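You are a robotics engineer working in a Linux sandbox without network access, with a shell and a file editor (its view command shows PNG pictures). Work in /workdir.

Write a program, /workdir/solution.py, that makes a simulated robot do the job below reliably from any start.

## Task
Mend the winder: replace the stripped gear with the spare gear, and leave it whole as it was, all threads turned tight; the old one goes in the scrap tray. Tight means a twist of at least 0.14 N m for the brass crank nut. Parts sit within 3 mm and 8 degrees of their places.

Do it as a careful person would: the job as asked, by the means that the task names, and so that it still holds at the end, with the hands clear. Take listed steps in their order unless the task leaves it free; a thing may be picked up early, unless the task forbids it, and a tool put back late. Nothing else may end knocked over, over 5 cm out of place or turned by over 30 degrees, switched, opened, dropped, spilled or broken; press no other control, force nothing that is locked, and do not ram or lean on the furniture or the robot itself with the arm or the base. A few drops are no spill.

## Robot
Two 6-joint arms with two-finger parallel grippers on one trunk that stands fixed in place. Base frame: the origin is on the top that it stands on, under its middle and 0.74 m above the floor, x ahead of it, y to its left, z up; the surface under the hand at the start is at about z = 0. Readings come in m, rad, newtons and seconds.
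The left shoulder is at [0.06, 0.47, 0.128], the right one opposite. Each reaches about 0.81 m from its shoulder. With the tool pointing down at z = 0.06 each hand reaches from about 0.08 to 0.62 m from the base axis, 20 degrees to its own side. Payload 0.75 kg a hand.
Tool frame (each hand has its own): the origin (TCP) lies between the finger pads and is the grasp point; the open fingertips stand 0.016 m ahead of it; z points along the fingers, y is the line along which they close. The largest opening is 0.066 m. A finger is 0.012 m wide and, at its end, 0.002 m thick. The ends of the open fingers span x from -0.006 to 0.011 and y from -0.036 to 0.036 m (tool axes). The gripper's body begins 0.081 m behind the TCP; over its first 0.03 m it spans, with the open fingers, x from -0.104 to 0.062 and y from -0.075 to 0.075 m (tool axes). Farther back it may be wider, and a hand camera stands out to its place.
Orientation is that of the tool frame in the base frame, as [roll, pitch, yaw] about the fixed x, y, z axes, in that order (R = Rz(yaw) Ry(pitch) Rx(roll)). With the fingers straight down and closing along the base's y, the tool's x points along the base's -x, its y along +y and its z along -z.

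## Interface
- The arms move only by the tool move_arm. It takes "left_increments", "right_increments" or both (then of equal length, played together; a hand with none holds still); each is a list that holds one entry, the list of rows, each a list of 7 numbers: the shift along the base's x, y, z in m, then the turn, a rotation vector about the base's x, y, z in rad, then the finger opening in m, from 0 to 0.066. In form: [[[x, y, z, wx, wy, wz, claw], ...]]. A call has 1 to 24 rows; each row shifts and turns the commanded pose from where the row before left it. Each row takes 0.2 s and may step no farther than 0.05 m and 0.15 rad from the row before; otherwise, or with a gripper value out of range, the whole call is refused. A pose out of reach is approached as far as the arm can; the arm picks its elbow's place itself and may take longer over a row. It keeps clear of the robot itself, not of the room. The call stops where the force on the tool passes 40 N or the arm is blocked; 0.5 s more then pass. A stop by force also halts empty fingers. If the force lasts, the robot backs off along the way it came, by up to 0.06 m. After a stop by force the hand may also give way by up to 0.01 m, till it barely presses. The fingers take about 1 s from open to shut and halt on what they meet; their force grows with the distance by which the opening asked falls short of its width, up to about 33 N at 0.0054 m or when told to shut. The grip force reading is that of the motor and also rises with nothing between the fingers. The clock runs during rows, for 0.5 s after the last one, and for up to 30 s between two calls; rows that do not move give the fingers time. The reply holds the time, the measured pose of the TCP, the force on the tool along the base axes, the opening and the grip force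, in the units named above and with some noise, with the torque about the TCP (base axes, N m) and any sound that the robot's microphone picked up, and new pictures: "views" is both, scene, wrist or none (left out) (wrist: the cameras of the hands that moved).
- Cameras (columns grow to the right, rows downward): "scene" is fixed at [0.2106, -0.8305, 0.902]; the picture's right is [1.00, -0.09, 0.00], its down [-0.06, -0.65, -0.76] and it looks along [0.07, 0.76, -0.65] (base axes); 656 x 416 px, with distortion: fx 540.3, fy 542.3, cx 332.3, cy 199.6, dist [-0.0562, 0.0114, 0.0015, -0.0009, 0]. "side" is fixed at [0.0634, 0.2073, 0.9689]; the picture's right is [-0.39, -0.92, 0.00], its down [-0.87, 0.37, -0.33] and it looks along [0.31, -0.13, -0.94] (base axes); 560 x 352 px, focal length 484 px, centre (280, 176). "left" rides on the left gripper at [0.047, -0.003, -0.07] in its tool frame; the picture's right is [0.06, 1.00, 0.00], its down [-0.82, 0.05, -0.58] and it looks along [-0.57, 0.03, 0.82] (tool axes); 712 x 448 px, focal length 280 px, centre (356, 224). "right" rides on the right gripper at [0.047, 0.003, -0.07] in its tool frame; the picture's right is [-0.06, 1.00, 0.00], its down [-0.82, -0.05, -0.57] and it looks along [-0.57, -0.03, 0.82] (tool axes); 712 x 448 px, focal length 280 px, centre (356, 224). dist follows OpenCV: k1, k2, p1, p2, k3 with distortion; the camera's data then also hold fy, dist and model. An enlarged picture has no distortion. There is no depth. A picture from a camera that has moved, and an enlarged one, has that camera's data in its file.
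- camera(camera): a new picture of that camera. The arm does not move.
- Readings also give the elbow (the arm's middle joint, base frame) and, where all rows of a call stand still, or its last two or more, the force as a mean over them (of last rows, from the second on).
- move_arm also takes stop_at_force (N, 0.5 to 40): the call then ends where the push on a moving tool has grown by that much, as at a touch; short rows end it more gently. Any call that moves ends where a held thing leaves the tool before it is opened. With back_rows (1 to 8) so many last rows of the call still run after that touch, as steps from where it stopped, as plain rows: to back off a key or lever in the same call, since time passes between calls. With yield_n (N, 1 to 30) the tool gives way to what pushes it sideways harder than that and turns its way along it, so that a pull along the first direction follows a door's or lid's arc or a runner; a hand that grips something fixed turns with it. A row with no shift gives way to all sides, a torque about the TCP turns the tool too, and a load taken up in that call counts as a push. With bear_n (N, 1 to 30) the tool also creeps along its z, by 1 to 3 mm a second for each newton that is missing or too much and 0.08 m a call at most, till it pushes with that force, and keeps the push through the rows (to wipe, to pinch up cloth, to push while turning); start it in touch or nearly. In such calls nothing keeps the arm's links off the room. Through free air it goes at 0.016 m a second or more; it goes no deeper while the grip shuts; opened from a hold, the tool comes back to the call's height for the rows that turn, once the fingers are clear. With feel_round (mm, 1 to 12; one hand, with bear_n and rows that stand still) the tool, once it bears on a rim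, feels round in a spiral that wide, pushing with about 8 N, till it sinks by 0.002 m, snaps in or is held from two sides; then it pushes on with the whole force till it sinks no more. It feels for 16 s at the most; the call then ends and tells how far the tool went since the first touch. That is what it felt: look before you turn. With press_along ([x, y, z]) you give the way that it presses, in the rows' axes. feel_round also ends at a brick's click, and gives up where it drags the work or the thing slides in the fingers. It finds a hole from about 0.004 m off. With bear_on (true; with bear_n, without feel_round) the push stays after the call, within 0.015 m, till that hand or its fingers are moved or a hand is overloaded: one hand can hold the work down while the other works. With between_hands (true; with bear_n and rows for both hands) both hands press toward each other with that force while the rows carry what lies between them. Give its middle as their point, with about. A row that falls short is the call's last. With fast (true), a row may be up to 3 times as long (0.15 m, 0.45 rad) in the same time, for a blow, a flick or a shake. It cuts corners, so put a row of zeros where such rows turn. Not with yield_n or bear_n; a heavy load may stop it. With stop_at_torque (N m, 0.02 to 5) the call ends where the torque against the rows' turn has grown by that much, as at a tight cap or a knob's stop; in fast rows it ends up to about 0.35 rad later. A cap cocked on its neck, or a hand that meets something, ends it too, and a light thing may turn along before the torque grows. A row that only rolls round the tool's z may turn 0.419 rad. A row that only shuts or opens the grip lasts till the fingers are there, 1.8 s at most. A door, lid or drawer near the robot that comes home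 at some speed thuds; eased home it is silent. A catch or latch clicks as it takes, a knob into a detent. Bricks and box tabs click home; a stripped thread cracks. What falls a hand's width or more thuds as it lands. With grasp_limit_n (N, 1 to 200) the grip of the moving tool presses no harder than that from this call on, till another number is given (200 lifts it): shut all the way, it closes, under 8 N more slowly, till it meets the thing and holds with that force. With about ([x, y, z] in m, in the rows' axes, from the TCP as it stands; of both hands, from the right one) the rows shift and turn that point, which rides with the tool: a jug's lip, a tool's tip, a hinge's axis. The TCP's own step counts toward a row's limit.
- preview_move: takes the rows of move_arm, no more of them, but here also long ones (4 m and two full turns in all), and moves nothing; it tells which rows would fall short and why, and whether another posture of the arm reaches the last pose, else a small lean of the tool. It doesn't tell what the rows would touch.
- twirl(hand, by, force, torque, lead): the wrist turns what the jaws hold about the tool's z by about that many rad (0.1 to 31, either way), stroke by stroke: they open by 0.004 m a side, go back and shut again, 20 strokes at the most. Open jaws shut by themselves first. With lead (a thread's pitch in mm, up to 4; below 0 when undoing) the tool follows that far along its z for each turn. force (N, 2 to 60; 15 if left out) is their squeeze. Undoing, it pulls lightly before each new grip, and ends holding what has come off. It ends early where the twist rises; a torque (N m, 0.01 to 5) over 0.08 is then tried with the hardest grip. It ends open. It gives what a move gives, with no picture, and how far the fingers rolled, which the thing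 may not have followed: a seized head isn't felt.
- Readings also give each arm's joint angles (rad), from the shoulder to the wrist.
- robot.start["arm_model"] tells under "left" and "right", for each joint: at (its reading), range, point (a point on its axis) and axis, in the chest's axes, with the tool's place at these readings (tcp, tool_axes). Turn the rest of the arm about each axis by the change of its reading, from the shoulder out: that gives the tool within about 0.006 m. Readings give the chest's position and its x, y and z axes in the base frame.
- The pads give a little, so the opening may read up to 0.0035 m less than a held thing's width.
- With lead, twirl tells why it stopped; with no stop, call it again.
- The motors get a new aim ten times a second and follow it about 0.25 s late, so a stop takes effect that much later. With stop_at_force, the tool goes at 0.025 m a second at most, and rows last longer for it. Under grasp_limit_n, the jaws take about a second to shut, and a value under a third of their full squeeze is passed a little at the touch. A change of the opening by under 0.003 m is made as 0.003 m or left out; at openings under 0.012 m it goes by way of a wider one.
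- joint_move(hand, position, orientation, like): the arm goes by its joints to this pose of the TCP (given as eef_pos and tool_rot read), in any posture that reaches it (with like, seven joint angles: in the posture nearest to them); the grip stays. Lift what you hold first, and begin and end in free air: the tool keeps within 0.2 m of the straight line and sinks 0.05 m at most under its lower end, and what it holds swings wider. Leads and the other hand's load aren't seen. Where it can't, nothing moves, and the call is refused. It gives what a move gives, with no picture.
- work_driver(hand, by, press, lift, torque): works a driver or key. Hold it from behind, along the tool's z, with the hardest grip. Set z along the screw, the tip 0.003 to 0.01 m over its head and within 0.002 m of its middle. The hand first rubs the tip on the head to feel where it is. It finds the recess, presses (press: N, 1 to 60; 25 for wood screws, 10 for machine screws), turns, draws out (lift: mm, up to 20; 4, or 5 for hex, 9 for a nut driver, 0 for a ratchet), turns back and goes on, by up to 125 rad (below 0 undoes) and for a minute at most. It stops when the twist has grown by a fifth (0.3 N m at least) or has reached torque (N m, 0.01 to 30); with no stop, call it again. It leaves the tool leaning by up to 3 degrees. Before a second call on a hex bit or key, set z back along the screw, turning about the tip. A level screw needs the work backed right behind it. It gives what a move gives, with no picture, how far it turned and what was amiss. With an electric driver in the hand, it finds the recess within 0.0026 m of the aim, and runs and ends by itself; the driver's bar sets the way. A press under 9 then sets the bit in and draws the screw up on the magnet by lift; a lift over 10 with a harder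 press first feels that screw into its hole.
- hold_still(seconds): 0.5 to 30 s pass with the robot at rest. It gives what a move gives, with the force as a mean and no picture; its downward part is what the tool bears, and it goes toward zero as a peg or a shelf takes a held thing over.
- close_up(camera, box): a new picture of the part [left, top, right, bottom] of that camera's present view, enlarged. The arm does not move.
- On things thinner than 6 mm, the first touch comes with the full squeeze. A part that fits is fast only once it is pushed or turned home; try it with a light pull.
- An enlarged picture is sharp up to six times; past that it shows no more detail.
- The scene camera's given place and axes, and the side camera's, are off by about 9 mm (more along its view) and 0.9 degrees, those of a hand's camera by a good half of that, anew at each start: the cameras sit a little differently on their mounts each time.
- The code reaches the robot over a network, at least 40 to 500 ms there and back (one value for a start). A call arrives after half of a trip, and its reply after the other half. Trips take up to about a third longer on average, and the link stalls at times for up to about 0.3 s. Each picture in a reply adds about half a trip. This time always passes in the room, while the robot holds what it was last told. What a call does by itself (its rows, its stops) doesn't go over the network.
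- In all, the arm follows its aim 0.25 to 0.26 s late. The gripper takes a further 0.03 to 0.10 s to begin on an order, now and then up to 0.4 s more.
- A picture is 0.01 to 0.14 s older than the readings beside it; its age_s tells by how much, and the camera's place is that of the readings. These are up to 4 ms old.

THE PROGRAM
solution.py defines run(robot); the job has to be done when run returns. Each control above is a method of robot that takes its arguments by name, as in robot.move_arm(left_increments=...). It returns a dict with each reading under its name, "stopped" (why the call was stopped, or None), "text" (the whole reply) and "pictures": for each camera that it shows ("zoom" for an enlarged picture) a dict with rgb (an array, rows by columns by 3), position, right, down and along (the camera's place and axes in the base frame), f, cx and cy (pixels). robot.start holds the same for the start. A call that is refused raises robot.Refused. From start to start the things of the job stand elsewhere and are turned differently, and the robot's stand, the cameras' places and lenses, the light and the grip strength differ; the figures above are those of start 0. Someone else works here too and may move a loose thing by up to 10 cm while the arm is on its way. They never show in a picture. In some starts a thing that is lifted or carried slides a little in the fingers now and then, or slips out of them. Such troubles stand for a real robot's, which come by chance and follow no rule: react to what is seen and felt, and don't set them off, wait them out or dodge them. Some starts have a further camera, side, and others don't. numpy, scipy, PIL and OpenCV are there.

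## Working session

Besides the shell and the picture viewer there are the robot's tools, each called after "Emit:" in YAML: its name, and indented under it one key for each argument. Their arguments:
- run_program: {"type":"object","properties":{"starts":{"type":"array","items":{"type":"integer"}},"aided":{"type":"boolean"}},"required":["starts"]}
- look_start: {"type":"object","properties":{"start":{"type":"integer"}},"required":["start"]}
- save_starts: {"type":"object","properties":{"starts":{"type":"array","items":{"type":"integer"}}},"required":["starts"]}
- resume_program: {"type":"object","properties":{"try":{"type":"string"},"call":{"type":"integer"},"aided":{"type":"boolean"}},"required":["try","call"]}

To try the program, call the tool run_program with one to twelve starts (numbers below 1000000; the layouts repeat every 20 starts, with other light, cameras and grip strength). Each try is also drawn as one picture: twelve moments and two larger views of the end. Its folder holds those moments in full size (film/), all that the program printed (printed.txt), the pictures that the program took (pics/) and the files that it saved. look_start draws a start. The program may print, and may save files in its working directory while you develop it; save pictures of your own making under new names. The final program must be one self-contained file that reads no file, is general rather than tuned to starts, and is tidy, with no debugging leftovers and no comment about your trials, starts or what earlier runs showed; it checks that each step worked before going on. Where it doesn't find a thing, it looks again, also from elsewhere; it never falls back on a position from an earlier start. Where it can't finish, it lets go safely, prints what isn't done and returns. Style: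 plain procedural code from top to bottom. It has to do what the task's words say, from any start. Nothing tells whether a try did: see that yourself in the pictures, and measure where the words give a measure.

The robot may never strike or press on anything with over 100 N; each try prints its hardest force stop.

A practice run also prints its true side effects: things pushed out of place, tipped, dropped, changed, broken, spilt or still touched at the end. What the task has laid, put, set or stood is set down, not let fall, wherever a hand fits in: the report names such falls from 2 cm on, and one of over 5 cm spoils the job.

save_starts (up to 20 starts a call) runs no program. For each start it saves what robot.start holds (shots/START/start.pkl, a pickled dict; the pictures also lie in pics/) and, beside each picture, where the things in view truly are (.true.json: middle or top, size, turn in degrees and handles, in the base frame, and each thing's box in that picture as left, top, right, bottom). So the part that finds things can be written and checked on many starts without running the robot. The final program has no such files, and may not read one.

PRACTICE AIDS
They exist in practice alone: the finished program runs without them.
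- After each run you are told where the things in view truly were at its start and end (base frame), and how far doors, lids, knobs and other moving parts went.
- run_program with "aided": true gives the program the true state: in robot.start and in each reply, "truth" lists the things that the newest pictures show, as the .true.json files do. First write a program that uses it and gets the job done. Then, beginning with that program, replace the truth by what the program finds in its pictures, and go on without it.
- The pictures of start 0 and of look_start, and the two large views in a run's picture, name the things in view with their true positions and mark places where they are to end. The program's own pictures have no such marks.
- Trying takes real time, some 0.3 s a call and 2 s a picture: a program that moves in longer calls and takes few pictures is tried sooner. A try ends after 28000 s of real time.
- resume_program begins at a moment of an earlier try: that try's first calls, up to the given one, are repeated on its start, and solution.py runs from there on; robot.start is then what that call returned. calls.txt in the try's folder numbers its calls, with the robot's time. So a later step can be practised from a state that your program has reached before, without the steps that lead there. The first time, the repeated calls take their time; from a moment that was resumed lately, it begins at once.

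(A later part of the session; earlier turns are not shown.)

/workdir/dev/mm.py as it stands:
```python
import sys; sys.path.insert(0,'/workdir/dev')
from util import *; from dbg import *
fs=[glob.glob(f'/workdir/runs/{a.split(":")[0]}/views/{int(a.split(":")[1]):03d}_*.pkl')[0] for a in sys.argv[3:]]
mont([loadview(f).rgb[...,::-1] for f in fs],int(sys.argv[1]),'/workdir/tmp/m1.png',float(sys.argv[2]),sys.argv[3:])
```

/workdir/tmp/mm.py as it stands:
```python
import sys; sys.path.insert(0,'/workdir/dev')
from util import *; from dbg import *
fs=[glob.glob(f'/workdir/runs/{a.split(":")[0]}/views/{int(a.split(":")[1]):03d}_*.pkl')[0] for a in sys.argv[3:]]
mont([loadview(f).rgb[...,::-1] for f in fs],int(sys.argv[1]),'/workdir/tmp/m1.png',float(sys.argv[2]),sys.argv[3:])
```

Emit:
run_program:
  starts: [40,41,42,43,44,46,47,48,49,50,51,52]

```text
start 40: the program ran to its end; ended at 1116 s after 676 calls; force stops 0; side effects: none; picture: runs/037_start40/film.png
truly, at the start (base frame, m): wool winder base middle [0.356, 0.108, 0.05], turned -68.0 degrees; large black gear middle [0.375, 0.062, 0.042], turned -68.0 degrees; spare gear middle [0.253, -0.133, 0.013], turned -105.0 degrees; red gear cover middle [0.361, 0.095, 0.033], turned -68.0 degrees; white winding cone middle [0.339, 0.149, 0.097], turned -68.0 degrees; red crank middle [0.38, 0.047, 0.071], turned -68.0 degrees; brass crank nut middle [0.375, 0.062, 0.076], turned -68.0 degrees; winder scrap top [0.424, -0.112, 0.004], turned -92.0 degrees; scrap tray middle [0.424, -0.112, 0.013], turned -92.0 degrees; yellow spares tray middle [0.253, -0.133, 0.007], turned -105.0 degrees; wool winder leaflet middle [0.606, 0.211, 0.133], turned -91.0 degrees; blue tray middle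 [0.33, 0.437, 0.007], turned -94.0 degrees; yellow corner tile middle [0.01, 0.11, 0.012], turned -91.0 degrees; red point tile middle [0.01, 0.31, 0.012], turned 131.0 degrees; yellow t-shirt middle [0.3, -0.43, 0.04], its own corners (two of the hem, then the upper outer ends) [[0.287, -0.46, 0.012], [0.296, -0.402, 0.007], [0.271, -0.344, 0.006], [0.354, -0.48, 0.006]], the middle of its top edge [0.304, -0.387, 0.051], 17% lying open; cream sewing basket middle [0.402, -0.422, 0.028], turned -90.0 degrees
truly, at the end (base frame, m): wool winder base middle [0.354, 0.108, 0.05], turned -69.0 degrees; large black gear middle [0.372, 0.061, 0.042], turned -68.0 degrees; spare gear middle [0.352, 0.115, 0.024], turned -83.0 degrees; red gear cover middle [0.359, 0.094, 0.033], turned -69.0 degrees; white winding cone middle [0.339, 0.149, 0.097], turned -68.0 degrees; red crank middle [0.378, 0.046, 0.071], turned -68.0 degrees; brass crank nut middle [0.372, 0.061, 0.076], turned 113.0 degrees; stripped gear middle [0.427, -0.113, 0.012], turned -62.0 degrees; winder scrap top [0.424, -0.112, 0.004], turned -92.0 degrees; yellow t-shirt middle [0.3, -0.43, 0.04], its own corners (two of the hem, then the upper outer ends) [[0.287, -0.46, 0.012], [0.296, -0.402, 0.007], [0.271, -0.344, 0.006], [0.354, -0.48, 0.006]], the middle of its top edge [0.304, -0.387, 0.051], 17% lying open; blue tray middle [0.331, 0.437, 0.007], turned -94.0 degrees; cream sewing basket middle [0.402, -0.422, 0.028], turned -90.0 degrees; pink t-shirt middle [0.503, -0.425, 0.037], its own corners (two of the hem, then the upper outer ends) [[0.459, -0.426, 0.006], [0.504, -0.439, 0.006], [0.553, -0.503, 0.006], [0.495, -0.322, 0.009]], the middle of its top edge [0.553, -0.396, 0.007],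 20% lying open; red point tile middle [0.01, 0.31, 0.012], turned 131.0 degrees; yellow spares tray middle [0.253, -0.133, 0.007], turned -105.0 degrees
truly, parts that move: pink mailer left front ear turns from 90 (shut) to 0 (open) degrees: -0 at the start, -0 to -0 on the way, -0 at the end; pink mailer right front ear turns from 90 (shut) to 0 (open) degrees: -0 at the start, -0 to -0 on the way, -0 at the end; pink mailer right inner wall turns from 90 (shut) to 0 (open) degrees: -0 at the start, -0 to -0 on the way, -0 at the end
The winder is mended, and the stripped gear is in the scrap tray.

start 41: the program ran to its end; ended at 1375 s after 646 calls; force stops 0; side effects: none; picture: runs/037_start41/film.png
truly, at the start (base frame, m): wool winder base middle [0.243, 0.13, 0.05], turned -111.0 degrees; large black gear middle [0.225, 0.083, 0.042], turned -111.0 degrees; spare gear middle [0.214, -0.132, 0.013], turned -72.0 degrees; red gear cover middle [0.238, 0.117, 0.033], turned -111.0 degrees; white winding cone middle [0.258, 0.171, 0.097], turned -111.0 degrees; red crank middle [0.22, 0.068, 0.071], turned -110.0 degrees; brass crank nut middle [0.225, 0.083, 0.076], turned -111.0 degrees; winder scrap top [0.468, -0.096, 0.004], turned -69.0 degrees; scrap tray middle [0.468, -0.096, 0.013], turned -69.0 degrees; yellow spares tray middle [0.214, -0.132, 0.007], turned -72.0 degrees; blue tray middle [0.319, 0.419, 0.007], turned -93.0 degrees; wool winder leaflet middle [0.607, 0.222, 0.133], turned -92.0 degrees; red point tile middle [0.01, 0.31, 0.012], turned 131.0 degrees; yellow t-shirt middle [0.3, -0.43, 0.04], its own corners (two of the hem, then the upper outer ends) [[0.287, -0.46, 0.012], [0.296, -0.402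, 0.007], [0.271, -0.344, 0.006], [0.354, -0.48, 0.006]], the middle of its top edge [0.304, -0.387, 0.051], 17% lying open; yellow corner tile middle [0.01, 0.11, 0.012], turned -91.0 degrees; cream sewing basket middle [0.402, -0.422, 0.028], turned -90.0 degrees
truly, at the end (base frame, m): wool winder base middle [0.239, 0.13, 0.05], turned -112.0 degrees; large black gear middle [0.22, 0.084, 0.042], turned -113.0 degrees; spare gear middle [0.242, 0.137, 0.024], turned -34.0 degrees; red gear cover middle [0.233, 0.117, 0.033], turned -112.0 degrees; white winding cone middle [0.257, 0.17, 0.097], turned -112.0 degrees; red crank middle [0.214, 0.07, 0.071], turned -113.0 degrees; brass crank nut middle [0.22, 0.084, 0.076], turned -137.0 degrees; stripped gear middle [0.47, -0.094, 0.012], turned 81.0 degrees; winder scrap top [0.468, -0.096, 0.004], turned -69.0 degrees; yellow t-shirt middle [0.3, -0.43, 0.04], its own corners (two of the hem, then the upper outer ends) [[0.287, -0.46, 0.012], [0.296, -0.402, 0.007], [0.271, -0.344, 0.006], [0.354, -0.48, 0.006]], the middle of its top edge [0.304, -0.387, 0.051], 17% lying open; blue tray middle [0.319, 0.419, 0.007], turned -93.0 degrees; cream sewing basket middle [0.402, -0.422, 0.028], turned -90.0 degrees; pink t-shirt middle [0.503, -0.425, 0.037], its own corners (two of the hem, then the upper outer ends) [[0.459, -0.426, 0.006], [0.504, -0.439, 0.006], [0.553, -0.503, 0.006], [0.495, -0.322, 0.009]], the middle of its top edge [0.553, -0.396, 0.007], 20% lying open; red point tile middle [0.01, 0.31, 0.012], turned 131.0 degrees; yellow spares tray middle [0.214, -0.132, 0.007], turned -72.0 degrees
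truly, parts that move: pink mailer front wall turns from 90 (shut) to 0 (open) degrees: 0 at the start, 0 to 0 on the way, 0 at the end
the stripped gear is not where it was; trying again
The winder is mended, and the stripped gear is in the scrap tray.

start 42: the program ran to its end; ended at 1091 s after 620 calls; force stops 0; side effects: none; picture: runs/037_start42/film.png
truly, at the start (base frame, m): wool winder base middle [0.398, 0.144, 0.05], turned -87.0 degrees; large black gear middle [0.401, 0.094, 0.042], turned -87.0 degrees; spare gear middle [0.244, -0.1, 0.013], turned -88.0 degrees; red gear cover middle [0.399, 0.13, 0.033], turned -87.0 degrees; white winding cone middle [0.396, 0.188, 0.097], turned -87.0 degrees; red crank middle [0.401, 0.079, 0.071], turned -87.0 degrees; brass crank nut middle [0.401, 0.094, 0.076], turned -87.0 degrees; winder scrap top [0.419, -0.112, 0.004], turned -94.0 degrees; yellow spares tray middle [0.244, -0.1, 0.007], turned -88.0 degrees; scrap tray middle [0.419, -0.112, 0.013], turned -94.0 degrees; wool winder leaflet middle [0.61, 0.13, 0.133], turned -90.0 degrees; blue tray middle [0.336, 0.434, 0.007], turned -86.0 degrees; yellow corner tile middle [0.01, 0.11, 0.012], turned -91.0 degrees; red point tile middle [0.01, 0.31, 0.012], turned 131.0 degrees
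truly, at the end (base frame, m): wool winder base middle [0.396, 0.144, 0.05], turned -89.0 degrees; large black gear middle [0.397, 0.094, 0.042], turned -89.0 degrees; spare gear middle [0.395, 0.151, 0.024], turned -147.0 degrees; red gear cover middle [0.396, 0.129, 0.033], turned -89.0 degrees; white winding cone middle [0.394, 0.188, 0.097], turned -89.0 degrees; red crank middle [0.397, 0.078, 0.071], turned -88.0 degrees; brass crank nut middle [0.397, 0.094, 0.076], turned -158.0 degrees; stripped gear middle [0.42, -0.113, 0.012], turned 69.0 degrees; winder scrap top [0.419, -0.112, 0.004], turned -94.0 degrees; yellow t-shirt middle [0.3, -0.429, 0.04], its own corners (two of the hem, then the upper outer ends) [[0.287, -0.46, 0.012], [0.297, -0.402, 0.007], [0.271, -0.344, 0.006], [0.354, -0.48, 0.006]], the middle of its top edge [0.304, -0.387, 0.051], 17% lying open; blue tray middle [0.336, 0.434, 0.007], turned -86.0 degrees; cream sewing basket middle [0.402, -0.422, 0.028], turned -90.0 degrees; pink t-shirt middle [0.503, -0.425, 0.037], its own corners (two of the hem, then the upper outer ends) [[0.459, -0.425, 0.006], [0.504, -0.438, 0.006], [0.554, -0.502, 0.006], [0.496, -0.322, 0.009]], the middle of its top edge [0.553, -0.396, 0.007], 20% lying open; red point tile middle [0.01, 0.31, 0.012], turned 131.0 degrees; yellow spares tray middle [0.244, -0.1, 0.007], turned -88.0 degrees
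the crank has swung in the fingers; trying again
the crank lay askew in the fingers; trying again
the stripped gear is not where it was; trying again
The winder is mended, and the stripped gear is in the scrap tray.

start 43: the program ran to its end; ended at 1202 s after 687 calls; force stops 0; side effects: none; picture: runs/037_start43/film.png
truly, at the start (base frame, m): wool winder base middle [0.332, 0.123, 0.05], turned -59.0 degrees; large black gear middle [0.357, 0.08, 0.042], turned -59.0 degrees; spare gear middle [0.254, -0.135, 0.013], turned -128.0 degrees; red gear cover middle [0.339, 0.111, 0.033], turned -59.0 degrees; white winding cone middle [0.309, 0.161, 0.097], turned -59.0 degrees; red crank middle [0.365, 0.067, 0.071], turned -59.0 degrees; brass crank nut middle [0.357, 0.08, 0.076], turned -59.0 degrees; winder scrap top [0.425, -0.094, 0.004], turned -76.0 degrees; yellow spares tray middle [0.254, -0.135, 0.007], turned -128.0 degrees; scrap tray middle [0.425, -0.094, 0.013], turned -76.0 degrees; blue tray middle [0.337, 0.455, 0.007], turned -89.0 degrees; wool winder leaflet middle [0.608, 0.159, 0.133], turned -89.0 degrees; yellow corner tile middle [0.01, 0.11, 0.012], turned -91.0 degrees; red point tile middle [0.01, 0.31, 0.012], turned 131.0 degrees; yellow t-shirt middle [0.3, -0.429, 0.04], its own corners (two of the hem, then the upper outer ends) [[0.287, -0.46, 0.012], [0.297, -0.402, 0.007], [0.271, -0.344, 0.006], [0.354, -0.48, 0.006]], the middle of its top edge [0.304, -0.387, 0.051], 17% lying open
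truly, at the end (base frame, m): wool winder base middle [0.331, 0.123, 0.05], turned -60.0 degrees; large black gear middle [0.356, 0.08, 0.042], turned -60.0 degrees; spare gear middle [0.327, 0.13, 0.024], turned -98.0 degrees; red gear cover middle [0.337, 0.111, 0.033], turned -60.0 degrees; white winding cone middle [0.309, 0.161, 0.097], turned -62.0 degrees; red crank middle [0.364, 0.066, 0.071], turned -60.0 degrees; brass crank nut middle [0.356, 0.08, 0.076], turned 177.0 degrees; stripped gear middle [0.427, -0.093, 0.012], turned -45.0 degrees; winder scrap top [0.425, -0.094, 0.004], turned -76.0 degrees; yellow t-shirt middle [0.3, -0.429, 0.04], its own corners (two of the hem, then the upper outer ends) [[0.287, -0.46, 0.012], [0.297, -0.402, 0.007], [0.271, -0.344, 0.006], [0.354, -0.48, 0.006]], the middle of its top edge [0.304, -0.387, 0.051], 17% lying open; blue tray middle [0.337, 0.455, 0.007], turned -89.0 degrees; cream sewing basket middle [0.402, -0.422, 0.028], turned -90.0 degrees; pink t-shirt middle [0.503, -0.425, 0.037], its own corners (two of the hem, then the upper outer ends) [[0.459, -0.425, 0.006], [0.504, -0.438, 0.006], [0.554, -0.502, 0.006], [0.496, -0.322, 0.009]], the middle of its top edge [0.553, -0.396, 0.007], 20% lying open; red point tile middle [0.01, 0.31, 0.012], turned 131.0 degrees; yellow spares tray middle [0.254, -0.135, 0.007], turned -128.0 degrees
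the crank has swung in the fingers; trying again
the crank lay askew in the fingers; trying again
The winder is mended, and the stripped gear is in the scrap tray.

start 44: the program ran to its end; ended at 1219 s after 601 calls; force stops 0; side effects: none; picture: runs/037_start44/film.png
truly, at the start (base frame, m): wool winder base middle [0.381, 0.091, 0.05], turned -102.0 degrees; large black gear middle [0.371, 0.042, 0.042], turned -102.0 degrees; spare gear middle [0.209, -0.1, 0.013], turned -65.0 degrees; red gear cover middle [0.378, 0.077, 0.033], turned -102.0 degrees; white winding cone middle [0.391, 0.133, 0.097], turned -102.0 degrees; red crank middle [0.368, 0.026, 0.071], turned -102.0 degrees; brass crank nut middle [0.371, 0.042, 0.076], turned -102.0 degrees; winder scrap top [0.43, -0.132, 0.004], turned -89.0 degrees; scrap tray middle [0.43, -0.132, 0.013], turned -89.0 degrees; yellow spares tray middle [0.209, -0.1, 0.007], turned -65.0 degrees; blue tray middle [0.336, 0.365, 0.007], turned -90.0 degrees; wool winder leaflet middle [0.601, 0.078, 0.133], turned -89.0 degrees; yellow t-shirt middle [0.3, -0.429, 0.04], its own corners (two of the hem, then the upper outer ends) [[0.287, -0.46, 0.012], [0.297, -0.402, 0.007], [0.271, -0.344, 0.006], [0.354, -0.48, 0.006]], the middle of its top edge [0.304, -0.387, 0.051], 17% lying open; cream sewing basket middle [0.402, -0.422, 0.028], turned -90.0 degrees; yellow corner tile middle [0.01, 0.11, 0.012], turned -91.0 degrees; red point tile middle [0.01, 0.31, 0.012], turned 131.0 degrees
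truly, at the end (base frame, m): wool winder base middle [0.379, 0.091, 0.05], turned -103.0 degrees; large black gear middle [0.368, 0.042, 0.042], turned -102.0 degrees; spare gear middle [0.381, 0.098, 0.024], turned -108.0 degrees; red gear cover middle [0.376, 0.078, 0.033], turned -103.0 degrees; white winding cone middle [0.389, 0.133, 0.097], turned -104.0 degrees; red crank middle [0.365, 0.027, 0.071], turned -102.0 degrees; brass crank nut middle [0.368, 0.042, 0.076], turned 162.0 degrees; stripped gear middle [0.431, -0.13, 0.012], turned -149.0 degrees; winder scrap top [0.43, -0.132, 0.004], turned -89.0 degrees; yellow t-shirt middle [0.3, -0.429, 0.04], its own corners (two of the hem, then the upper outer ends) [[0.287, -0.46, 0.012], [0.297, -0.402, 0.007], [0.271, -0.344, 0.006], [0.354, -0.48, 0.006]], the middle of its top edge [0.304, -0.387, 0.051], 17% lying open; blue tray middle [0.336, 0.365, 0.007], turned -90.0 degrees; cream sewing basket middle [0.402, -0.422, 0.028], turned -90.0 degrees; pink t-shirt middle [0.503, -0.425, 0.037], its own corners (two of the hem, then the upper outer ends) [[0.459, -0.425, 0.006], [0.504, -0.438, 0.006], [0.554, -0.502, 0.006], [0.496, -0.322, 0.009]], the middle of its top edge [0.553, -0.396, 0.007], 20% lying open; red point tile middle [0.01, 0.31, 0.012], turned 131.0 degrees; yellow spares tray middle [0.209, -0.1, 0.007], turned -65.0 degrees; scrap tray middle [0.43, -0.132, 0.013], turned -89.0 degrees
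the cover is not where it was; trying again
The winder is mended, and the stripped gear is in the scrap tray.

start 46: the program ran to its end; ended at 964 s after 576 calls; force stops 0; side effects: none; picture: runs/037_start46/film.png
truly, at the start (base frame, m): wool winder base middle [0.37, 0.087, 0.05], turned -131.0 degrees; large black gear middle [0.336, 0.05, 0.042], turned -131.0 degrees; spare gear middle [0.239, -0.129, 0.013], turned -72.0 degrees; red gear cover middle [0.36, 0.077, 0.033], turned -131.0 degrees; white winding cone middle [0.399, 0.12, 0.097], turned -131.0 degrees; red crank middle [0.326, 0.038, 0.071], turned -131.0 degrees; brass crank nut middle [0.337, 0.05, 0.076], turned -131.0 degrees; winder scrap top [0.425, -0.115, 0.004], turned -99.0 degrees; yellow spares tray middle [0.239, -0.129, 0.007], turned -72.0 degrees; scrap tray middle [0.425, -0.115, 0.013], turned -99.0 degrees; blue tray middle [0.326, 0.433, 0.007], turned -104.0 degrees; wool winder leaflet middle [0.61, 0.13, 0.133], turned -90.0 degrees; yellow t-shirt middle [0.3, -0.429, 0.04], its own corners (two of the hem, then the upper outer ends) [[0.287, -0.46, 0.012], [0.297, -0.402, 0.007], [0.271, -0.344, 0.006], [0.354, -0.48, 0.006]], the middle of its top edge [0.304, -0.387, 0.051], 17% lying open; red point tile middle [0.01, 0.31, 0.012], turned 131.0 degrees; yellow corner tile middle [0.01, 0.11, 0.012], turned -91.0 degrees; cream sewing basket middle [0.402, -0.422, 0.028], turned -90.0 degrees
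truly, at the end (base frame, m): wool winder base middle [0.363, 0.088, 0.05], turned -134.0 degrees; large black gear middle [0.327, 0.052, 0.042], turned -134.0 degrees; spare gear middle [0.368, 0.094, 0.024], turned 151.0 degrees; red gear cover middle [0.353, 0.078, 0.033], turned -134.0 degrees; white winding cone middle [0.393, 0.119, 0.097], turned -134.0 degrees; red crank middle [0.316, 0.041, 0.071], turned -134.0 degrees; brass crank nut middle [0.328, 0.052, 0.076], turned 56.0 degrees; stripped gear middle [0.427, -0.115, 0.012], turned 22.0 degrees; winder scrap top [0.425, -0.115, 0.004], turned -99.0 degrees; yellow t-shirt middle [0.3, -0.429, 0.04], its own corners (two of the hem, then the upper outer ends) [[0.287, -0.46, 0.012], [0.297, -0.402, 0.007], [0.271, -0.344, 0.006], [0.354, -0.48, 0.006]], the middle of its top edge [0.304, -0.387, 0.051], 17% lying open; blue tray middle [0.326, 0.433, 0.007], turned -104.0 degrees; cream sewing basket middle [0.402, -0.422, 0.028], turned -90.0 degrees; pink t-shirt middle [0.503, -0.425, 0.037], its own corners (two of the hem, then the upper outer ends) [[0.459, -0.425, 0.006], [0.504, -0.438, 0.006], [0.554, -0.502, 0.006], [0.496, -0.322, 0.009]], the middle of its top edge [0.553, -0.396, 0.007], 20% lying open; red point tile middle [0.01, 0.31, 0.012], turned 131.0 degrees; yellow spares tray middle [0.239, -0.129, 0.007], turned -72.0 degrees
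The winder is mended, and the stripped gear is in the scrap tray.

start 47: the program ran to its end; ended at 1025 s after 606 calls; force stops 0; side effects: none; picture: runs/037_start47/film.png
truly, at the start (base frame, m): wool winder base middle [0.214, -0.082, 0.05], turned -135.0 degrees; large black gear middle [0.178, -0.117, 0.042], turned -135.0 degrees; spare gear middle [0.237, -0.295, 0.013], turned -98.0 degrees; red gear cover middle [0.204, -0.092, 0.033], turned -135.0 degrees; white winding cone middle [0.245, -0.051, 0.097], turned -135.0 degrees; red crank middle [0.167, -0.128, 0.071], turned -135.0 degrees; brass crank nut middle [0.178, -0.117, 0.076], turned -135.0 degrees; winder scrap top [0.423, -0.324, 0.004], turned -85.0 degrees; scrap tray middle [0.423, -0.324, 0.013], turned -85.0 degrees; yellow spares tray middle [0.237, -0.295, 0.007], turned -98.0 degrees; yellow t-shirt middle [0.301, -0.629, 0.04], its own corners (two of the hem, then the upper outer ends) [[0.287, -0.66, 0.012], [0.297, -0.602, 0.007], [0.271, -0.544, 0.006], [0.354, -0.68, 0.006]], the middle of its top edge [0.304, -0.587, 0.051], 17% lying open; blue tray middle [0.309, 0.256, 0.007], turned -105.0 degrees; cream sewing basket middle [0.402, -0.622, 0.028], turned -90.0 degrees; pink t-shirt middle [0.503, -0.625, 0.037], its own corners (two of the hem, then the upper outer ends) [[0.459, -0.625, 0.006], [0.504, -0.638, 0.006], [0.554, -0.702, 0.006], [0.496, -0.522, 0.009]], the middle of its top edge [0.553, -0.596, 0.007], 20% lying open
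truly, at the end (base frame, m): wool winder base middle [0.213, -0.083, 0.05], turned -134.0 degrees; large black gear middle [0.178, -0.119, 0.042], turned -134.0 degrees; spare gear middle [0.218, -0.078, 0.024], turned -112.0 degrees; red gear cover middle [0.204, -0.093, 0.033], turned -134.0 degrees; white winding cone middle [0.244, -0.052, 0.097], turned -134.0 degrees; red crank middle [0.167, -0.13, 0.071], turned -134.0 degrees; brass crank nut middle [0.178, -0.119, 0.076], turned -30.0 degrees; stripped gear middle [0.424, -0.323, 0.012], turned -146.0 degrees; winder scrap top [0.423, -0.324, 0.004], turned -85.0 degrees; yellow t-shirt middle [0.297, -0.636, 0.04], its own corners (two of the hem, then the upper outer ends) [[0.282, -0.666, 0.012], [0.294, -0.609, 0.007], [0.272, -0.549, 0.006], [0.348, -0.69, 0.006]], the middle of its top edge [0.303, -0.594, 0.051], 17% lying open; yellow spares tray middle [0.237, -0.295, 0.007], turned -98.0 degrees; blue tray middle [0.309, 0.256, 0.007], turned -105.0 degrees; scrap tray middle [0.423, -0.324, 0.013], turned -85.0 degrees; cream sewing basket middle [0.4, -0.637, 0.028], turned -93.0 degrees; pink t-shirt middle [0.5, -0.642, 0.037], its own corners (two of the hem, then the upper outer ends) [[0.455, -0.641, 0.006], [0.5, -0.656, 0.006], [0.546, -0.722, 0.006], [0.497, -0.539, 0.009]], the middle of its top edge [0.551, -0.616, 0.007], 20% lying open
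the crank has swung in the fingers; trying again
the crank lay askew in the fingers; trying again
the right arm was stopped: stopped in row 6 (right hand): the held thing left the tool; the commanded pose is now the measured one; trying again
The winder is mended, and the stripped gear is in the scrap tray.

start 48: the program ran to its end; ended at 1037 s after 599 calls; force stops 0; side effects: none; picture: runs/037_start48/film.png
truly, at the start (base frame, m): wool winder base middle [0.229, 0.139, 0.05], turned -114.0 degrees; large black gear middle [0.208, 0.093, 0.042], turned -114.0 degrees; spare gear middle [0.235, -0.072, 0.013], turned -100.0 degrees; red gear cover middle [0.223, 0.126, 0.033], turned -114.0 degrees; white winding cone middle [0.247, 0.179, 0.097], turned -114.0 degrees; red crank middle [0.202, 0.079, 0.071], turned -114.0 degrees; brass crank nut middle [0.208, 0.093, 0.076], turned -114.0 degrees; winder scrap top [0.417, -0.106, 0.004], turned -119.0 degrees; yellow spares tray middle [0.235, -0.072, 0.007], turned -100.0 degrees; blue tray middle [0.344, 0.404, 0.007], turned -89.0 degrees; scrap tray middle [0.417, -0.106, 0.013], turned -119.0 degrees; wool winder leaflet middle [0.61, 0.13, 0.133], turned -90.0 degrees; yellow corner tile middle [0.01, 0.11, 0.012], turned -91.0 degrees
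truly, at the end (base frame, m): wool winder base middle [0.229, 0.138, 0.05], turned -114.0 degrees; large black gear middle [0.208, 0.093, 0.042], turned -114.0 degrees; spare gear middle [0.232, 0.145, 0.024], turned 145.0 degrees; red gear cover middle [0.224, 0.125, 0.033], turned -114.0 degrees; white winding cone middle [0.247, 0.178, 0.097], turned -113.0 degrees; red crank middle [0.202, 0.078, 0.071], turned -114.0 degrees; brass crank nut middle [0.209, 0.092, 0.076], turned 140.0 degrees; stripped gear middle [0.416, -0.105, 0.012], turned -43.0 degrees; winder scrap top [0.417, -0.106, 0.004], turned -119.0 degrees; yellow t-shirt middle [0.3, -0.43, 0.04], its own corners (two of the hem, then the upper outer ends) [[0.287, -0.46, 0.012], [0.296, -0.402, 0.007], [0.271, -0.344, 0.006], [0.354, -0.48, 0.006]], the middle of its top edge [0.304, -0.387, 0.051], 17% lying open; blue tray middle [0.344, 0.404, 0.007], turned -89.0 degrees; cream sewing basket middle [0.402, -0.422, 0.028], turned -90.0 degrees; pink t-shirt middle [0.503, -0.425, 0.037], its own corners (two of the hem, then the upper outer ends) [[0.459, -0.426, 0.006], [0.504, -0.439, 0.006], [0.553, -0.503, 0.006], [0.495, -0.322, 0.009]], the middle of its top edge [0.553, -0.396, 0.007], 20% lying open; red point tile middle [0.01, 0.31, 0.012], turned 131.0 degrees
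the stripped gear is not where it was; trying again
The winder is mended, and the stripped gear is in the scrap tray.

start 49: the program ran to its end; ended at 1080 s after 595 calls; force stops 0; side effects: none; picture: runs/037_start49/film.png
truly, at the start (base frame, m): wool winder base middle [0.372, 0.129, 0.05], turned -78.0 degrees; large black gear middle [0.383, 0.08, 0.042], turned -78.0 degrees; spare gear middle [0.231, -0.1, 0.013], turned -128.0 degrees; red gear cover middle [0.375, 0.115, 0.033], turned -78.0 degrees; white winding cone middle [0.363, 0.171, 0.097], turned -78.0 degrees; red crank middle [0.386, 0.065, 0.071], turned -78.0 degrees; brass crank nut middle [0.383, 0.08, 0.076], turned -78.0 degrees; winder scrap top [0.423, -0.117, 0.004], turned -87.0 degrees; yellow spares tray middle [0.231, -0.1, 0.007], turned -128.0 degrees; scrap tray middle [0.423, -0.117, 0.013], turned -87.0 degrees; blue tray middle [0.312, 0.408, 0.007], turned -97.0 degrees; wool winder leaflet middle [0.595, 0.141, 0.133], turned -88.0 degrees; yellow corner tile middle [0.01, 0.11, 0.012], turned -91.0 degrees; yellow t-shirt middle [0.3, -0.43, 0.04], its own corners (two of the hem, then the upper outer ends) [[0.287, -0.46, 0.012], [0.296, -0.402, 0.007], [0.271, -0.344, 0.006], [0.354, -0.48, 0.006]], the middle of its top edge [0.304, -0.387, 0.051], 17% lying open
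truly, at the end (base frame, m): wool winder base middle [0.371, 0.128, 0.05], turned -78.0 degrees; large black gear middle [0.382, 0.079, 0.042], turned -79.0 degrees; spare gear middle [0.369, 0.135, 0.024], turned 94.0 degrees; red gear cover middle [0.374, 0.114, 0.033], turned -78.0 degrees; white winding cone middle [0.362, 0.17, 0.097], turned -77.0 degrees; red crank middle [0.385, 0.064, 0.071], turned -79.0 degrees; brass crank nut middle [0.381, 0.079, 0.076], turned -123.0 degrees; stripped gear middle [0.425, -0.116, 0.012], turned 34.0 degrees; winder scrap top [0.423, -0.117, 0.004], turned -87.0 degrees; yellow t-shirt middle [0.3, -0.43, 0.04], its own corners (two of the hem, then the upper outer ends) [[0.287, -0.46, 0.012], [0.296, -0.402, 0.007], [0.271, -0.344, 0.006], [0.354, -0.48, 0.006]], the middle of its top edge [0.304, -0.387, 0.051], 17% lying open; blue tray middle [0.312, 0.408, 0.007], turned -97.0 degrees; cream sewing basket middle [0.402, -0.422, 0.028], turned -90.0 degrees; pink t-shirt middle [0.503, -0.425, 0.037], its own corners (two of the hem, then the upper outer ends) [[0.459, -0.426, 0.006], [0.504, -0.439, 0.006], [0.553, -0.503, 0.006], [0.495, -0.322, 0.009]], the middle of its top edge [0.553, -0.396, 0.007], 20% lying open; red point tile middle [0.01, 0.31, 0.012], turned 131.0 degrees; yellow spares tray middle [0.231, -0.1, 0.007], turned -128.0 degrees
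The winder is mended, and the stripped gear is in the scrap tray.

start 50: the program ran to its end; ended at 907 s after 549 calls; force stops 0; side effects: none; picture: runs/037_start50/film.png
truly, at the start (base frame, m): wool winder base middle [0.235, -0.062, 0.05], turned -126.0 degrees; large black gear middle [0.206, -0.103, 0.042], turned -126.0 degrees; spare gear middle [0.245, -0.266, 0.013], turned -81.0 degrees; red gear cover middle [0.227, -0.074, 0.033], turned -126.0 degrees; white winding cone middle [0.261, -0.027, 0.097], turned -126.0 degrees; red crank middle [0.197, -0.115, 0.071], turned -126.0 degrees; brass crank nut middle [0.206, -0.103, 0.076], turned -126.0 degrees; winder scrap top [0.438, -0.337, 0.004], turned -80.0 degrees; scrap tray middle [0.438, -0.337, 0.013], turned -80.0 degrees; yellow spares tray middle [0.245, -0.266, 0.007], turned -81.0 degrees; blue tray middle [0.312, 0.256, 0.007], turned -110.0 degrees; wool winder leaflet middle [0.61, -0.07, 0.133], turned -90.0 degrees; yellow t-shirt middle [0.3, -0.63, 0.04], its own corners (two of the hem, then the upper outer ends) [[0.287, -0.66, 0.012], [0.296, -0.602, 0.007], [0.271, -0.544, 0.006], [0.354, -0.68, 0.006]], the middle of its top edge [0.304, -0.587, 0.051], 17% lying open; cream sewing basket middle [0.402, -0.622, 0.028], turned -90.0 degrees; pink t-shirt middle [0.503, -0.625, 0.037], its own corners (two of the hem, then the upper outer ends) [[0.459, -0.626, 0.006], [0.504, -0.639, 0.006], [0.553, -0.703, 0.006], [0.495, -0.522, 0.009]], the middle of its top edge [0.553, -0.596, 0.007], 20% lying open
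truly, at the end (base frame, m): wool winder base middle [0.235, -0.062, 0.05], turned -126.0 degrees; large black gear middle [0.205, -0.102, 0.042], turned -126.0 degrees; spare gear middle [0.239, -0.057, 0.024], turned -117.0 degrees; red gear cover middle [0.227, -0.074, 0.033], turned -126.0 degrees; white winding cone middle [0.261, -0.026, 0.097], turned -127.0 degrees; red crank middle [0.196, -0.115, 0.071], turned -126.0 degrees; brass crank nut middle [0.206, -0.103, 0.076], turned 28.0 degrees; stripped gear middle [0.44, -0.336, 0.012], turned -141.0 degrees; winder scrap top [0.438, -0.337, 0.004], turned -80.0 degrees; yellow t-shirt middle [0.3, -0.63, 0.04], its own corners (two of the hem, then the upper outer ends) [[0.287, -0.66, 0.012], [0.296, -0.602, 0.007], [0.271, -0.544, 0.006], [0.354, -0.68, 0.006]], the middle of its top edge [0.304, -0.587, 0.051], 17% lying open; yellow spares tray middle [0.245, -0.266, 0.007], turned -81.0 degrees; blue tray middle [0.312, 0.256, 0.007], turned -110.0 degrees; scrap tray middle [0.438, -0.337, 0.013], turned -80.0 degrees; cream sewing basket middle [0.402, -0.622, 0.028], turned -90.0 degrees; pink t-shirt middle [0.503, -0.625, 0.037], its own corners (two of the hem, then the upper outer ends) [[0.459, -0.626, 0.006], [0.504, -0.639, 0.006], [0.553, -0.703, 0.006], [0.495, -0.522, 0.009]], the middle of its top edge [0.553, -0.596, 0.007], 20% lying open
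The winder is mended, and the stripped gear is in the scrap tray.

start 51: the program ran to its end; ended at 1184 s after 647 calls; force stops 0; side effects: none; picture: runs/037_start51/film.png
truly, at the start (base frame, m): wool winder base middle [0.343, 0.083, 0.05], turned -93.0 degrees; large black gear middle [0.341, 0.033, 0.042], turned -93.0 degrees; spare gear middle [0.241, -0.125, 0.013], turned -107.0 degrees; red gear cover middle [0.343, 0.069, 0.033], turned -93.0 degrees; white winding cone middle [0.346, 0.126, 0.097], turned -93.0 degrees; red crank middle [0.34, 0.017, 0.071], turned -93.0 degrees; brass crank nut middle [0.341, 0.033, 0.076], turned -93.0 degrees; winder scrap top [0.429, -0.127, 0.004], turned -87.0 degrees; scrap tray middle [0.429, -0.127, 0.013], turned -87.0 degrees; yellow spares tray middle [0.241, -0.125, 0.007], turned -107.0 degrees; blue tray middle [0.317, 0.423, 0.007], turned -98.0 degrees; wool winder leaflet middle [0.609, 0.147, 0.133], turned -88.0 degrees; red point tile middle [0.01, 0.31, 0.012], turned 131.0 degrees; yellow corner tile middle [0.01, 0.11, 0.012], turned -91.0 degrees; yellow t-shirt middle [0.3, -0.43, 0.04], its own corners (two of the hem, then the upper outer ends) [[0.287, -0.46, 0.012], [0.296, -0.402, 0.007], [0.271, -0.344, 0.006], [0.354, -0.48, 0.006]], the middle of its top edge [0.304, -0.387, 0.051], 17% lying open; cream sewing basket middle [0.402, -0.422, 0.028], turned -90.0 degrees
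truly, at the end (base frame, m): wool winder base middle [0.339, 0.082, 0.05], turned -96.0 degrees; large black gear middle [0.334, 0.032, 0.042], turned -94.0 degrees; spare gear middle [0.339, 0.089, 0.024], turned 128.0 degrees; red gear cover middle [0.338, 0.069, 0.033], turned -96.0 degrees; white winding cone middle [0.344, 0.126, 0.097], turned -97.0 degrees; red crank middle [0.333, 0.017, 0.071], turned -94.0 degrees; brass crank nut middle [0.334, 0.033, 0.076], turned 85.0 degrees; stripped gear middle [0.43, -0.126, 0.012], turned 4.0 degrees; winder scrap top [0.429, -0.127, 0.004], turned -87.0 degrees; yellow t-shirt middle [0.3, -0.43, 0.04], its own corners (two of the hem, then the upper outer ends) [[0.287, -0.46, 0.012], [0.296, -0.402, 0.007], [0.271, -0.344, 0.006], [0.354, -0.48, 0.006]], the middle of its top edge [0.304, -0.387, 0.051], 17% lying open; blue tray middle [0.317, 0.423, 0.007], turned -98.0 degrees; cream sewing basket middle [0.402, -0.422, 0.028], turned -90.0 degrees; pink t-shirt middle [0.503, -0.425, 0.037], its own corners (two of the hem, then the upper outer ends) [[0.459, -0.426, 0.006], [0.504, -0.439, 0.006], [0.553, -0.503, 0.006], [0.495, -0.322, 0.009]], the middle of its top edge [0.553, -0.396, 0.007], 20% lying open; red point tile middle [0.01, 0.31, 0.012], turned 131.0 degrees; yellow spares tray middle [0.241, -0.125, 0.007], turned -107.0 degrees
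The winder is mended, and the stripped gear is in the scrap tray.

start 52: the program ran to its end; ended at 1032 s after 592 calls; force stops 0; side effects: none; picture: runs/037_start52/film.png
truly, at the start (base frame, m): wool winder base middle [0.321, 0.104, 0.05], turned -96.0 degrees; large black gear middle [0.315, 0.054, 0.042], turned -96.0 degrees; spare gear middle [0.262, -0.132, 0.013], turned -97.0 degrees; red gear cover middle [0.319, 0.09, 0.033], turned -96.0 degrees; white winding cone middle [0.325, 0.147, 0.097], turned -96.0 degrees; red crank middle [0.313, 0.038, 0.071], turned -96.0 degrees; brass crank nut middle [0.315, 0.054, 0.076], turned -96.0 degrees; winder scrap top [0.405, -0.121, 0.004], turned -83.0 degrees; yellow spares tray middle [0.262, -0.132, 0.007], turned -97.0 degrees; scrap tray middle [0.405, -0.121, 0.013], turned -83.0 degrees; wool winder leaflet middle [0.61, 0.126, 0.133], turned -90.0 degrees; blue tray middle [0.329, 0.442, 0.007], turned -81.0 degrees; yellow corner tile middle [0.01, 0.11, 0.012], turned -91.0 degrees; red point tile middle [0.01, 0.31, 0.012], turned 131.0 degrees; yellow t-shirt middle [0.3, -0.429, 0.04], its own corners (two of the hem, then the upper outer ends) [[0.287, -0.46, 0.012], [0.297, -0.402, 0.007], [0.271, -0.344, 0.006], [0.354, -0.48, 0.006]], the middle of its top edge [0.304, -0.387, 0.051], 17% lying open
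truly, at the end (base frame, m): wool winder base middle [0.318, 0.103, 0.05], turned -97.0 degrees; large black gear middle [0.312, 0.054, 0.042], turned -96.0 degrees; spare gear middle [0.319, 0.111, 0.024], turned 165.0 degrees; red gear cover middle [0.316, 0.09, 0.033], turned -97.0 degrees; white winding cone middle [0.324, 0.146, 0.097], turned -100.0 degrees; red crank middle [0.31, 0.038, 0.071], turned -96.0 degrees; brass crank nut middle [0.312, 0.054, 0.076], turned 50.0 degrees; stripped gear middle [0.405, -0.122, 0.012], turned -142.0 degrees; winder scrap top [0.405, -0.121, 0.004], turned -83.0 degrees; yellow t-shirt middle [0.3, -0.429, 0.04], its own corners (two of the hem, then the upper outer ends) [[0.287, -0.46, 0.012], [0.297, -0.402, 0.007], [0.271, -0.344, 0.006], [0.354, -0.48, 0.006]], the middle of its top edge [0.304, -0.387, 0.051], 17% lying open; blue tray middle [0.329, 0.442, 0.007], turned -81.0 degrees; cream sewing basket middle [0.402, -0.422, 0.028], turned -90.0 degrees; pink t-shirt middle [0.503, -0.425, 0.037], its own corners (two of the hem, then the upper outer ends) [[0.459, -0.425, 0.006], [0.504, -0.438, 0.006], [0.554, -0.502, 0.006], [0.496, -0.322, 0.009]], the middle of its top edge [0.553, -0.396, 0.007], 20% lying open; red point tile middle [0.01, 0.31, 0.012], turned 131.0 degrees; yellow spares tray middle [0.262, -0.132, 0.007], turned -97.0 degrees; scrap tray middle [0.405, -0.121, 0.013], turned -83.0 degrees
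The winder is mended, and the stripped gear is in the scrap tray.
```

```bash
cd /workdir
grep -E "==|MISHAP|look_for|grasp |set_down|ODD| free .*\]$" runs/037_start47/out.txt | grep -v " free " | cut -c1-200 | sed -n 1,40p; for s in 40 41 42 43 44 46 47 48 49 50 51 52; do echo $s $(grep -E "stroke|nut height" runs/037_start$s/out.txt | tail -5 | sed 's/^[0-9]* v[0-9]* *//; s/stroke//' | tr '\n' ';'); done
```

```text
21 v8 == take the nut off sim 37 wall 135
149 v29 set_down nut [320.0 -410.0 0.0 | 0.0 0.0 -120.0] 4.1
153 v29 == take the crank off sim 253 wall 529
153 v29 grasp right crank 2.5 [-1.5 0.0 3.2 | 180.0 0.0 -0.0] [180.2 -118.8 55.5 | 180.0 -0.0 -134.7]
169 v36 MISHAP the crank has swung in the fingers
176 v38 set_down crank [590.0 -320.0 0.0 | 0.0 0.0 90.0] 1.4
179 v38 MISHAP the crank lay askew in the fingers
180 v38 grasp right crank 0.2 [-1.5 0.0 3.2 | 180.0 0.0 -0.0] [589.6 -321.4 3.2 | 180.0 0.0 89.9]
197 v44 set_down crank [80.0 -170.0 0.0 | 0.0 0.0 180.0] 4.3
201 v44 == take the cone off sim 340 wall 676
201 v44 grasp right cone 0.1 [-1.3 0.7 63.0 | 180.0 0.0 -30.0] [246.1 -52.9 115.2 | -180.0 -0.0 -164.7]
218 v51 set_down cone [110.0 -20.0 0.0 | 0.0 0.0 -60.0] 4.6
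222 v51 == take the cover off sim 375 wall 734
222 v51 grasp right cover 2.4 [0.7 -1.5 23.0 | 180.0 0.0 90.0] [212.8 -84.1 39.1 | 180.0 0.0 -44.7]
237 v54 set_down cover [365.0 -155.0 0.0 | 0.0 0.0 30.0] 2.8
241 v54 == put the stripped gear in the scrap tray sim 415 wall 800
241 v54 grasp right stripped gear 2.8 [-1.5 0.0 2.2 | 180.0 0.0 -0.0] [220.4 -78.0 18.2 | -180.0 -0.0 -134.6]
265 v61 set_down stripped gear [424.6 -326.4 4.0 | -0.0 -0.0 -145.6] 3.9
271 v63 == fit the spare gear sim 461 wall 890
271 v63 grasp right spare gear 6.0 [0.8 1.3 2.2 | 180.0 0.0 -120.0] [237.9 -296.1 7.2 | 180.0 0.0 -120.0]
301 v73 == fit the cover sim 504 wall 980
301 v73 grasp right cover 0.2 [0.7 -1.5 23.0 | 180.0 0.0 90.0] [366.8 -153.7 23.0 | 180.0 0.0 120.3]
355 v81 == fit the cone sim 600 wall 1155
359 v83 grasp right cone 0.0 [-1.3 0.7 63.0 | 180.0 0.0 -30.0] [109.8 -20.0 63.0 | -180.0 0.0 -90.5]
386 v93 == fit the crank sim 656 wall 1259
390 v95 grasp right crank 0.7 [-1.5 0.0 3.2 | 180.0 0.0 -0.0] [81.8 -168.7 3.2 | 180.0 0.0 -179.8]
417 v105 == fit the nut sim 704 wall 1344
417 v105 grasp right nut 0.3 [-0.7 1.3 4.0 | 180.0 0.0 -60.0] [322.2 -410.3 4.0 | -180.0 0.0 -180.0]
430 v109 ODD {'stopped': 'stopped in row 6 (right hand): the held thing left the tool; the commanded pose is now the measured one', 'stopped in row 6 (right hand)': 'the held thing left the tool; the 
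430 v109 MISHAP the right arm was stopped: stopped in row 6 (right hand): the held thing left the tool; the commanded pose is now the measured one
439 v112 look_for nut 0 [320.3 -409.7 18.4 | -0.0 -0.2 -120.0]
448 v118 grasp right nut 0.4 [1.3 -0.8 4.0 | 180.0 0.0 150.0] [318.2 -408.2 4.0 | -180.0 -0.0 -74.2]
476 v128 == tighten the nut sim 822 wall 1600
584 v138 ODD {'stopped': 'stopped in row 4 (right hand): the torque grew by the amount asked; the commanded pose is now the measured one', 'stopped in row 4 (right hand)': 'the torque grew by the amou
596 v140 ODD {'stopped': 'stopped in row 2 (right hand): the torque grew by the amount asked; the commanded pose is now the measured one', 'stopped in row 2 (right hand)': 'the torque grew by the amou
599 v140 ODD {'stopped': 'stopped in row 2 (right hand): the torque grew by the amount asked; the commanded pose is now the measured one', 'stopped in row 2 (right hand)': 'the torque grew by the amou
602 v140 ODD {'stopped': 'stopped in row 2 (right hand): the torque grew by the amount asked; the commanded pose is now the measured one', 'stopped in row 2 (right hand)': 'the torque grew by the amou
40 -1.62 -0.22 28.3 0.28 True;nut height -0.21; -0.45 -0.24 28.2 0.393 True; -0.45 -0.24 28.1 0.452 True; -0.45 -0.26 28.2 0.408 True;
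41 -1.62 -0.28 28.3 -1.577 True;nut height -0.12; -0.45 -0.26 28.6 -0.185 True; -0.45 -0.23 28.4 -0.139 True; -0.45 -0.19 28.4 -0.145 True;
42 -1.62 -0.23 28.1 -0.43 True;nut height -0.27; -0.45 -0.25 28.6 -0.126 True; -0.45 -0.24 28.3 0.056 True; -0.45 -0.26 28.6 0.007 True;
43 -1.62 -0.31 28.1 -0.018 True;nut height -0.11; -0.45 -0.21 28.5 0.466 True; -0.45 -0.21 28.1 0.562 True; -0.45 -0.3 28.5 0.4 True;
44 -1.62 -0.22 28.5 -1.65 True;nut height 0.51; -0.45 -0.2 28.5 -0.131 True; -0.45 -0.24 28.5 -0.163 True; -0.45 -0.2 28.5 -0.163 True;
46 -1.62 -0.1 28.3 -0.737 True;nut height -0.12; -0.45 -0.32 28.3 -0.979 True; -0.45 -0.28 28.3 -0.678 True; -0.45 -0.23 28.3 -0.685 True;
47 -1.62 -0.17 28.2 0.94 True;nut height 0.2; -0.45 -0.27 28.5 0.045 True; -0.45 -0.16 28.2 -0.258 True; -0.45 -0.26 28.5 -0.096 True;
48 -1.62 -0.15 28.4 -0.737 True;nut height 0.23; -0.45 -0.31 28.4 -0.332 True; -0.45 -0.16 28.6 0.009 True; -0.45 -0.24 28.4 -0.308 True;
49 -1.62 -0.22 28.6 -0.443 True;nut height -0.13; -0.45 -0.28 28.1 0.15 True; -0.45 -0.22 28.1 0.173 True; -0.45 -0.22 28.1 0.139 True;
50 -1.62 -0.23 27.9 0.005 True;nut height 0.63; -0.45 -0.26 28.5 -0.241 True; -0.45 -0.19 28.3 -0.406 True; -0.45 -0.21 28.5 -0.303 True;
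51 -1.62 -0.19 28.6 -1.418 True;nut height -0.04; -0.45 -0.2 28.6 0.036 True; -0.45 -0.25 28.2 -0.223 True; -0.45 -0.17 28.6 0.043 True;
52 -1.62 -0.26 28.1 -0.527 True;nut height -0.18; -0.45 -0.27 28.3 -0.161 True; -0.45 -0.23 28.3 -0.173 True; -0.45 -0.26 28.2 0.062 True;
```

```bash
cd /workdir/dev; python3 mm.py 4 0.55 037_start47:5 037_start47:28 037_start47:37 037_start47:57 037_start47:106 037_start47:110 037_start47:113 037_start47:119; ls ../runs/037_start47/film
```

```text
00_0s.png
01_65s.png
02_88s.png
03_125s.png
04_179s.png
05_249s.png
06_317s.png
07_438s.png
08_606s.png
09_791s.png
10_878s.png
11_1025s.png
```

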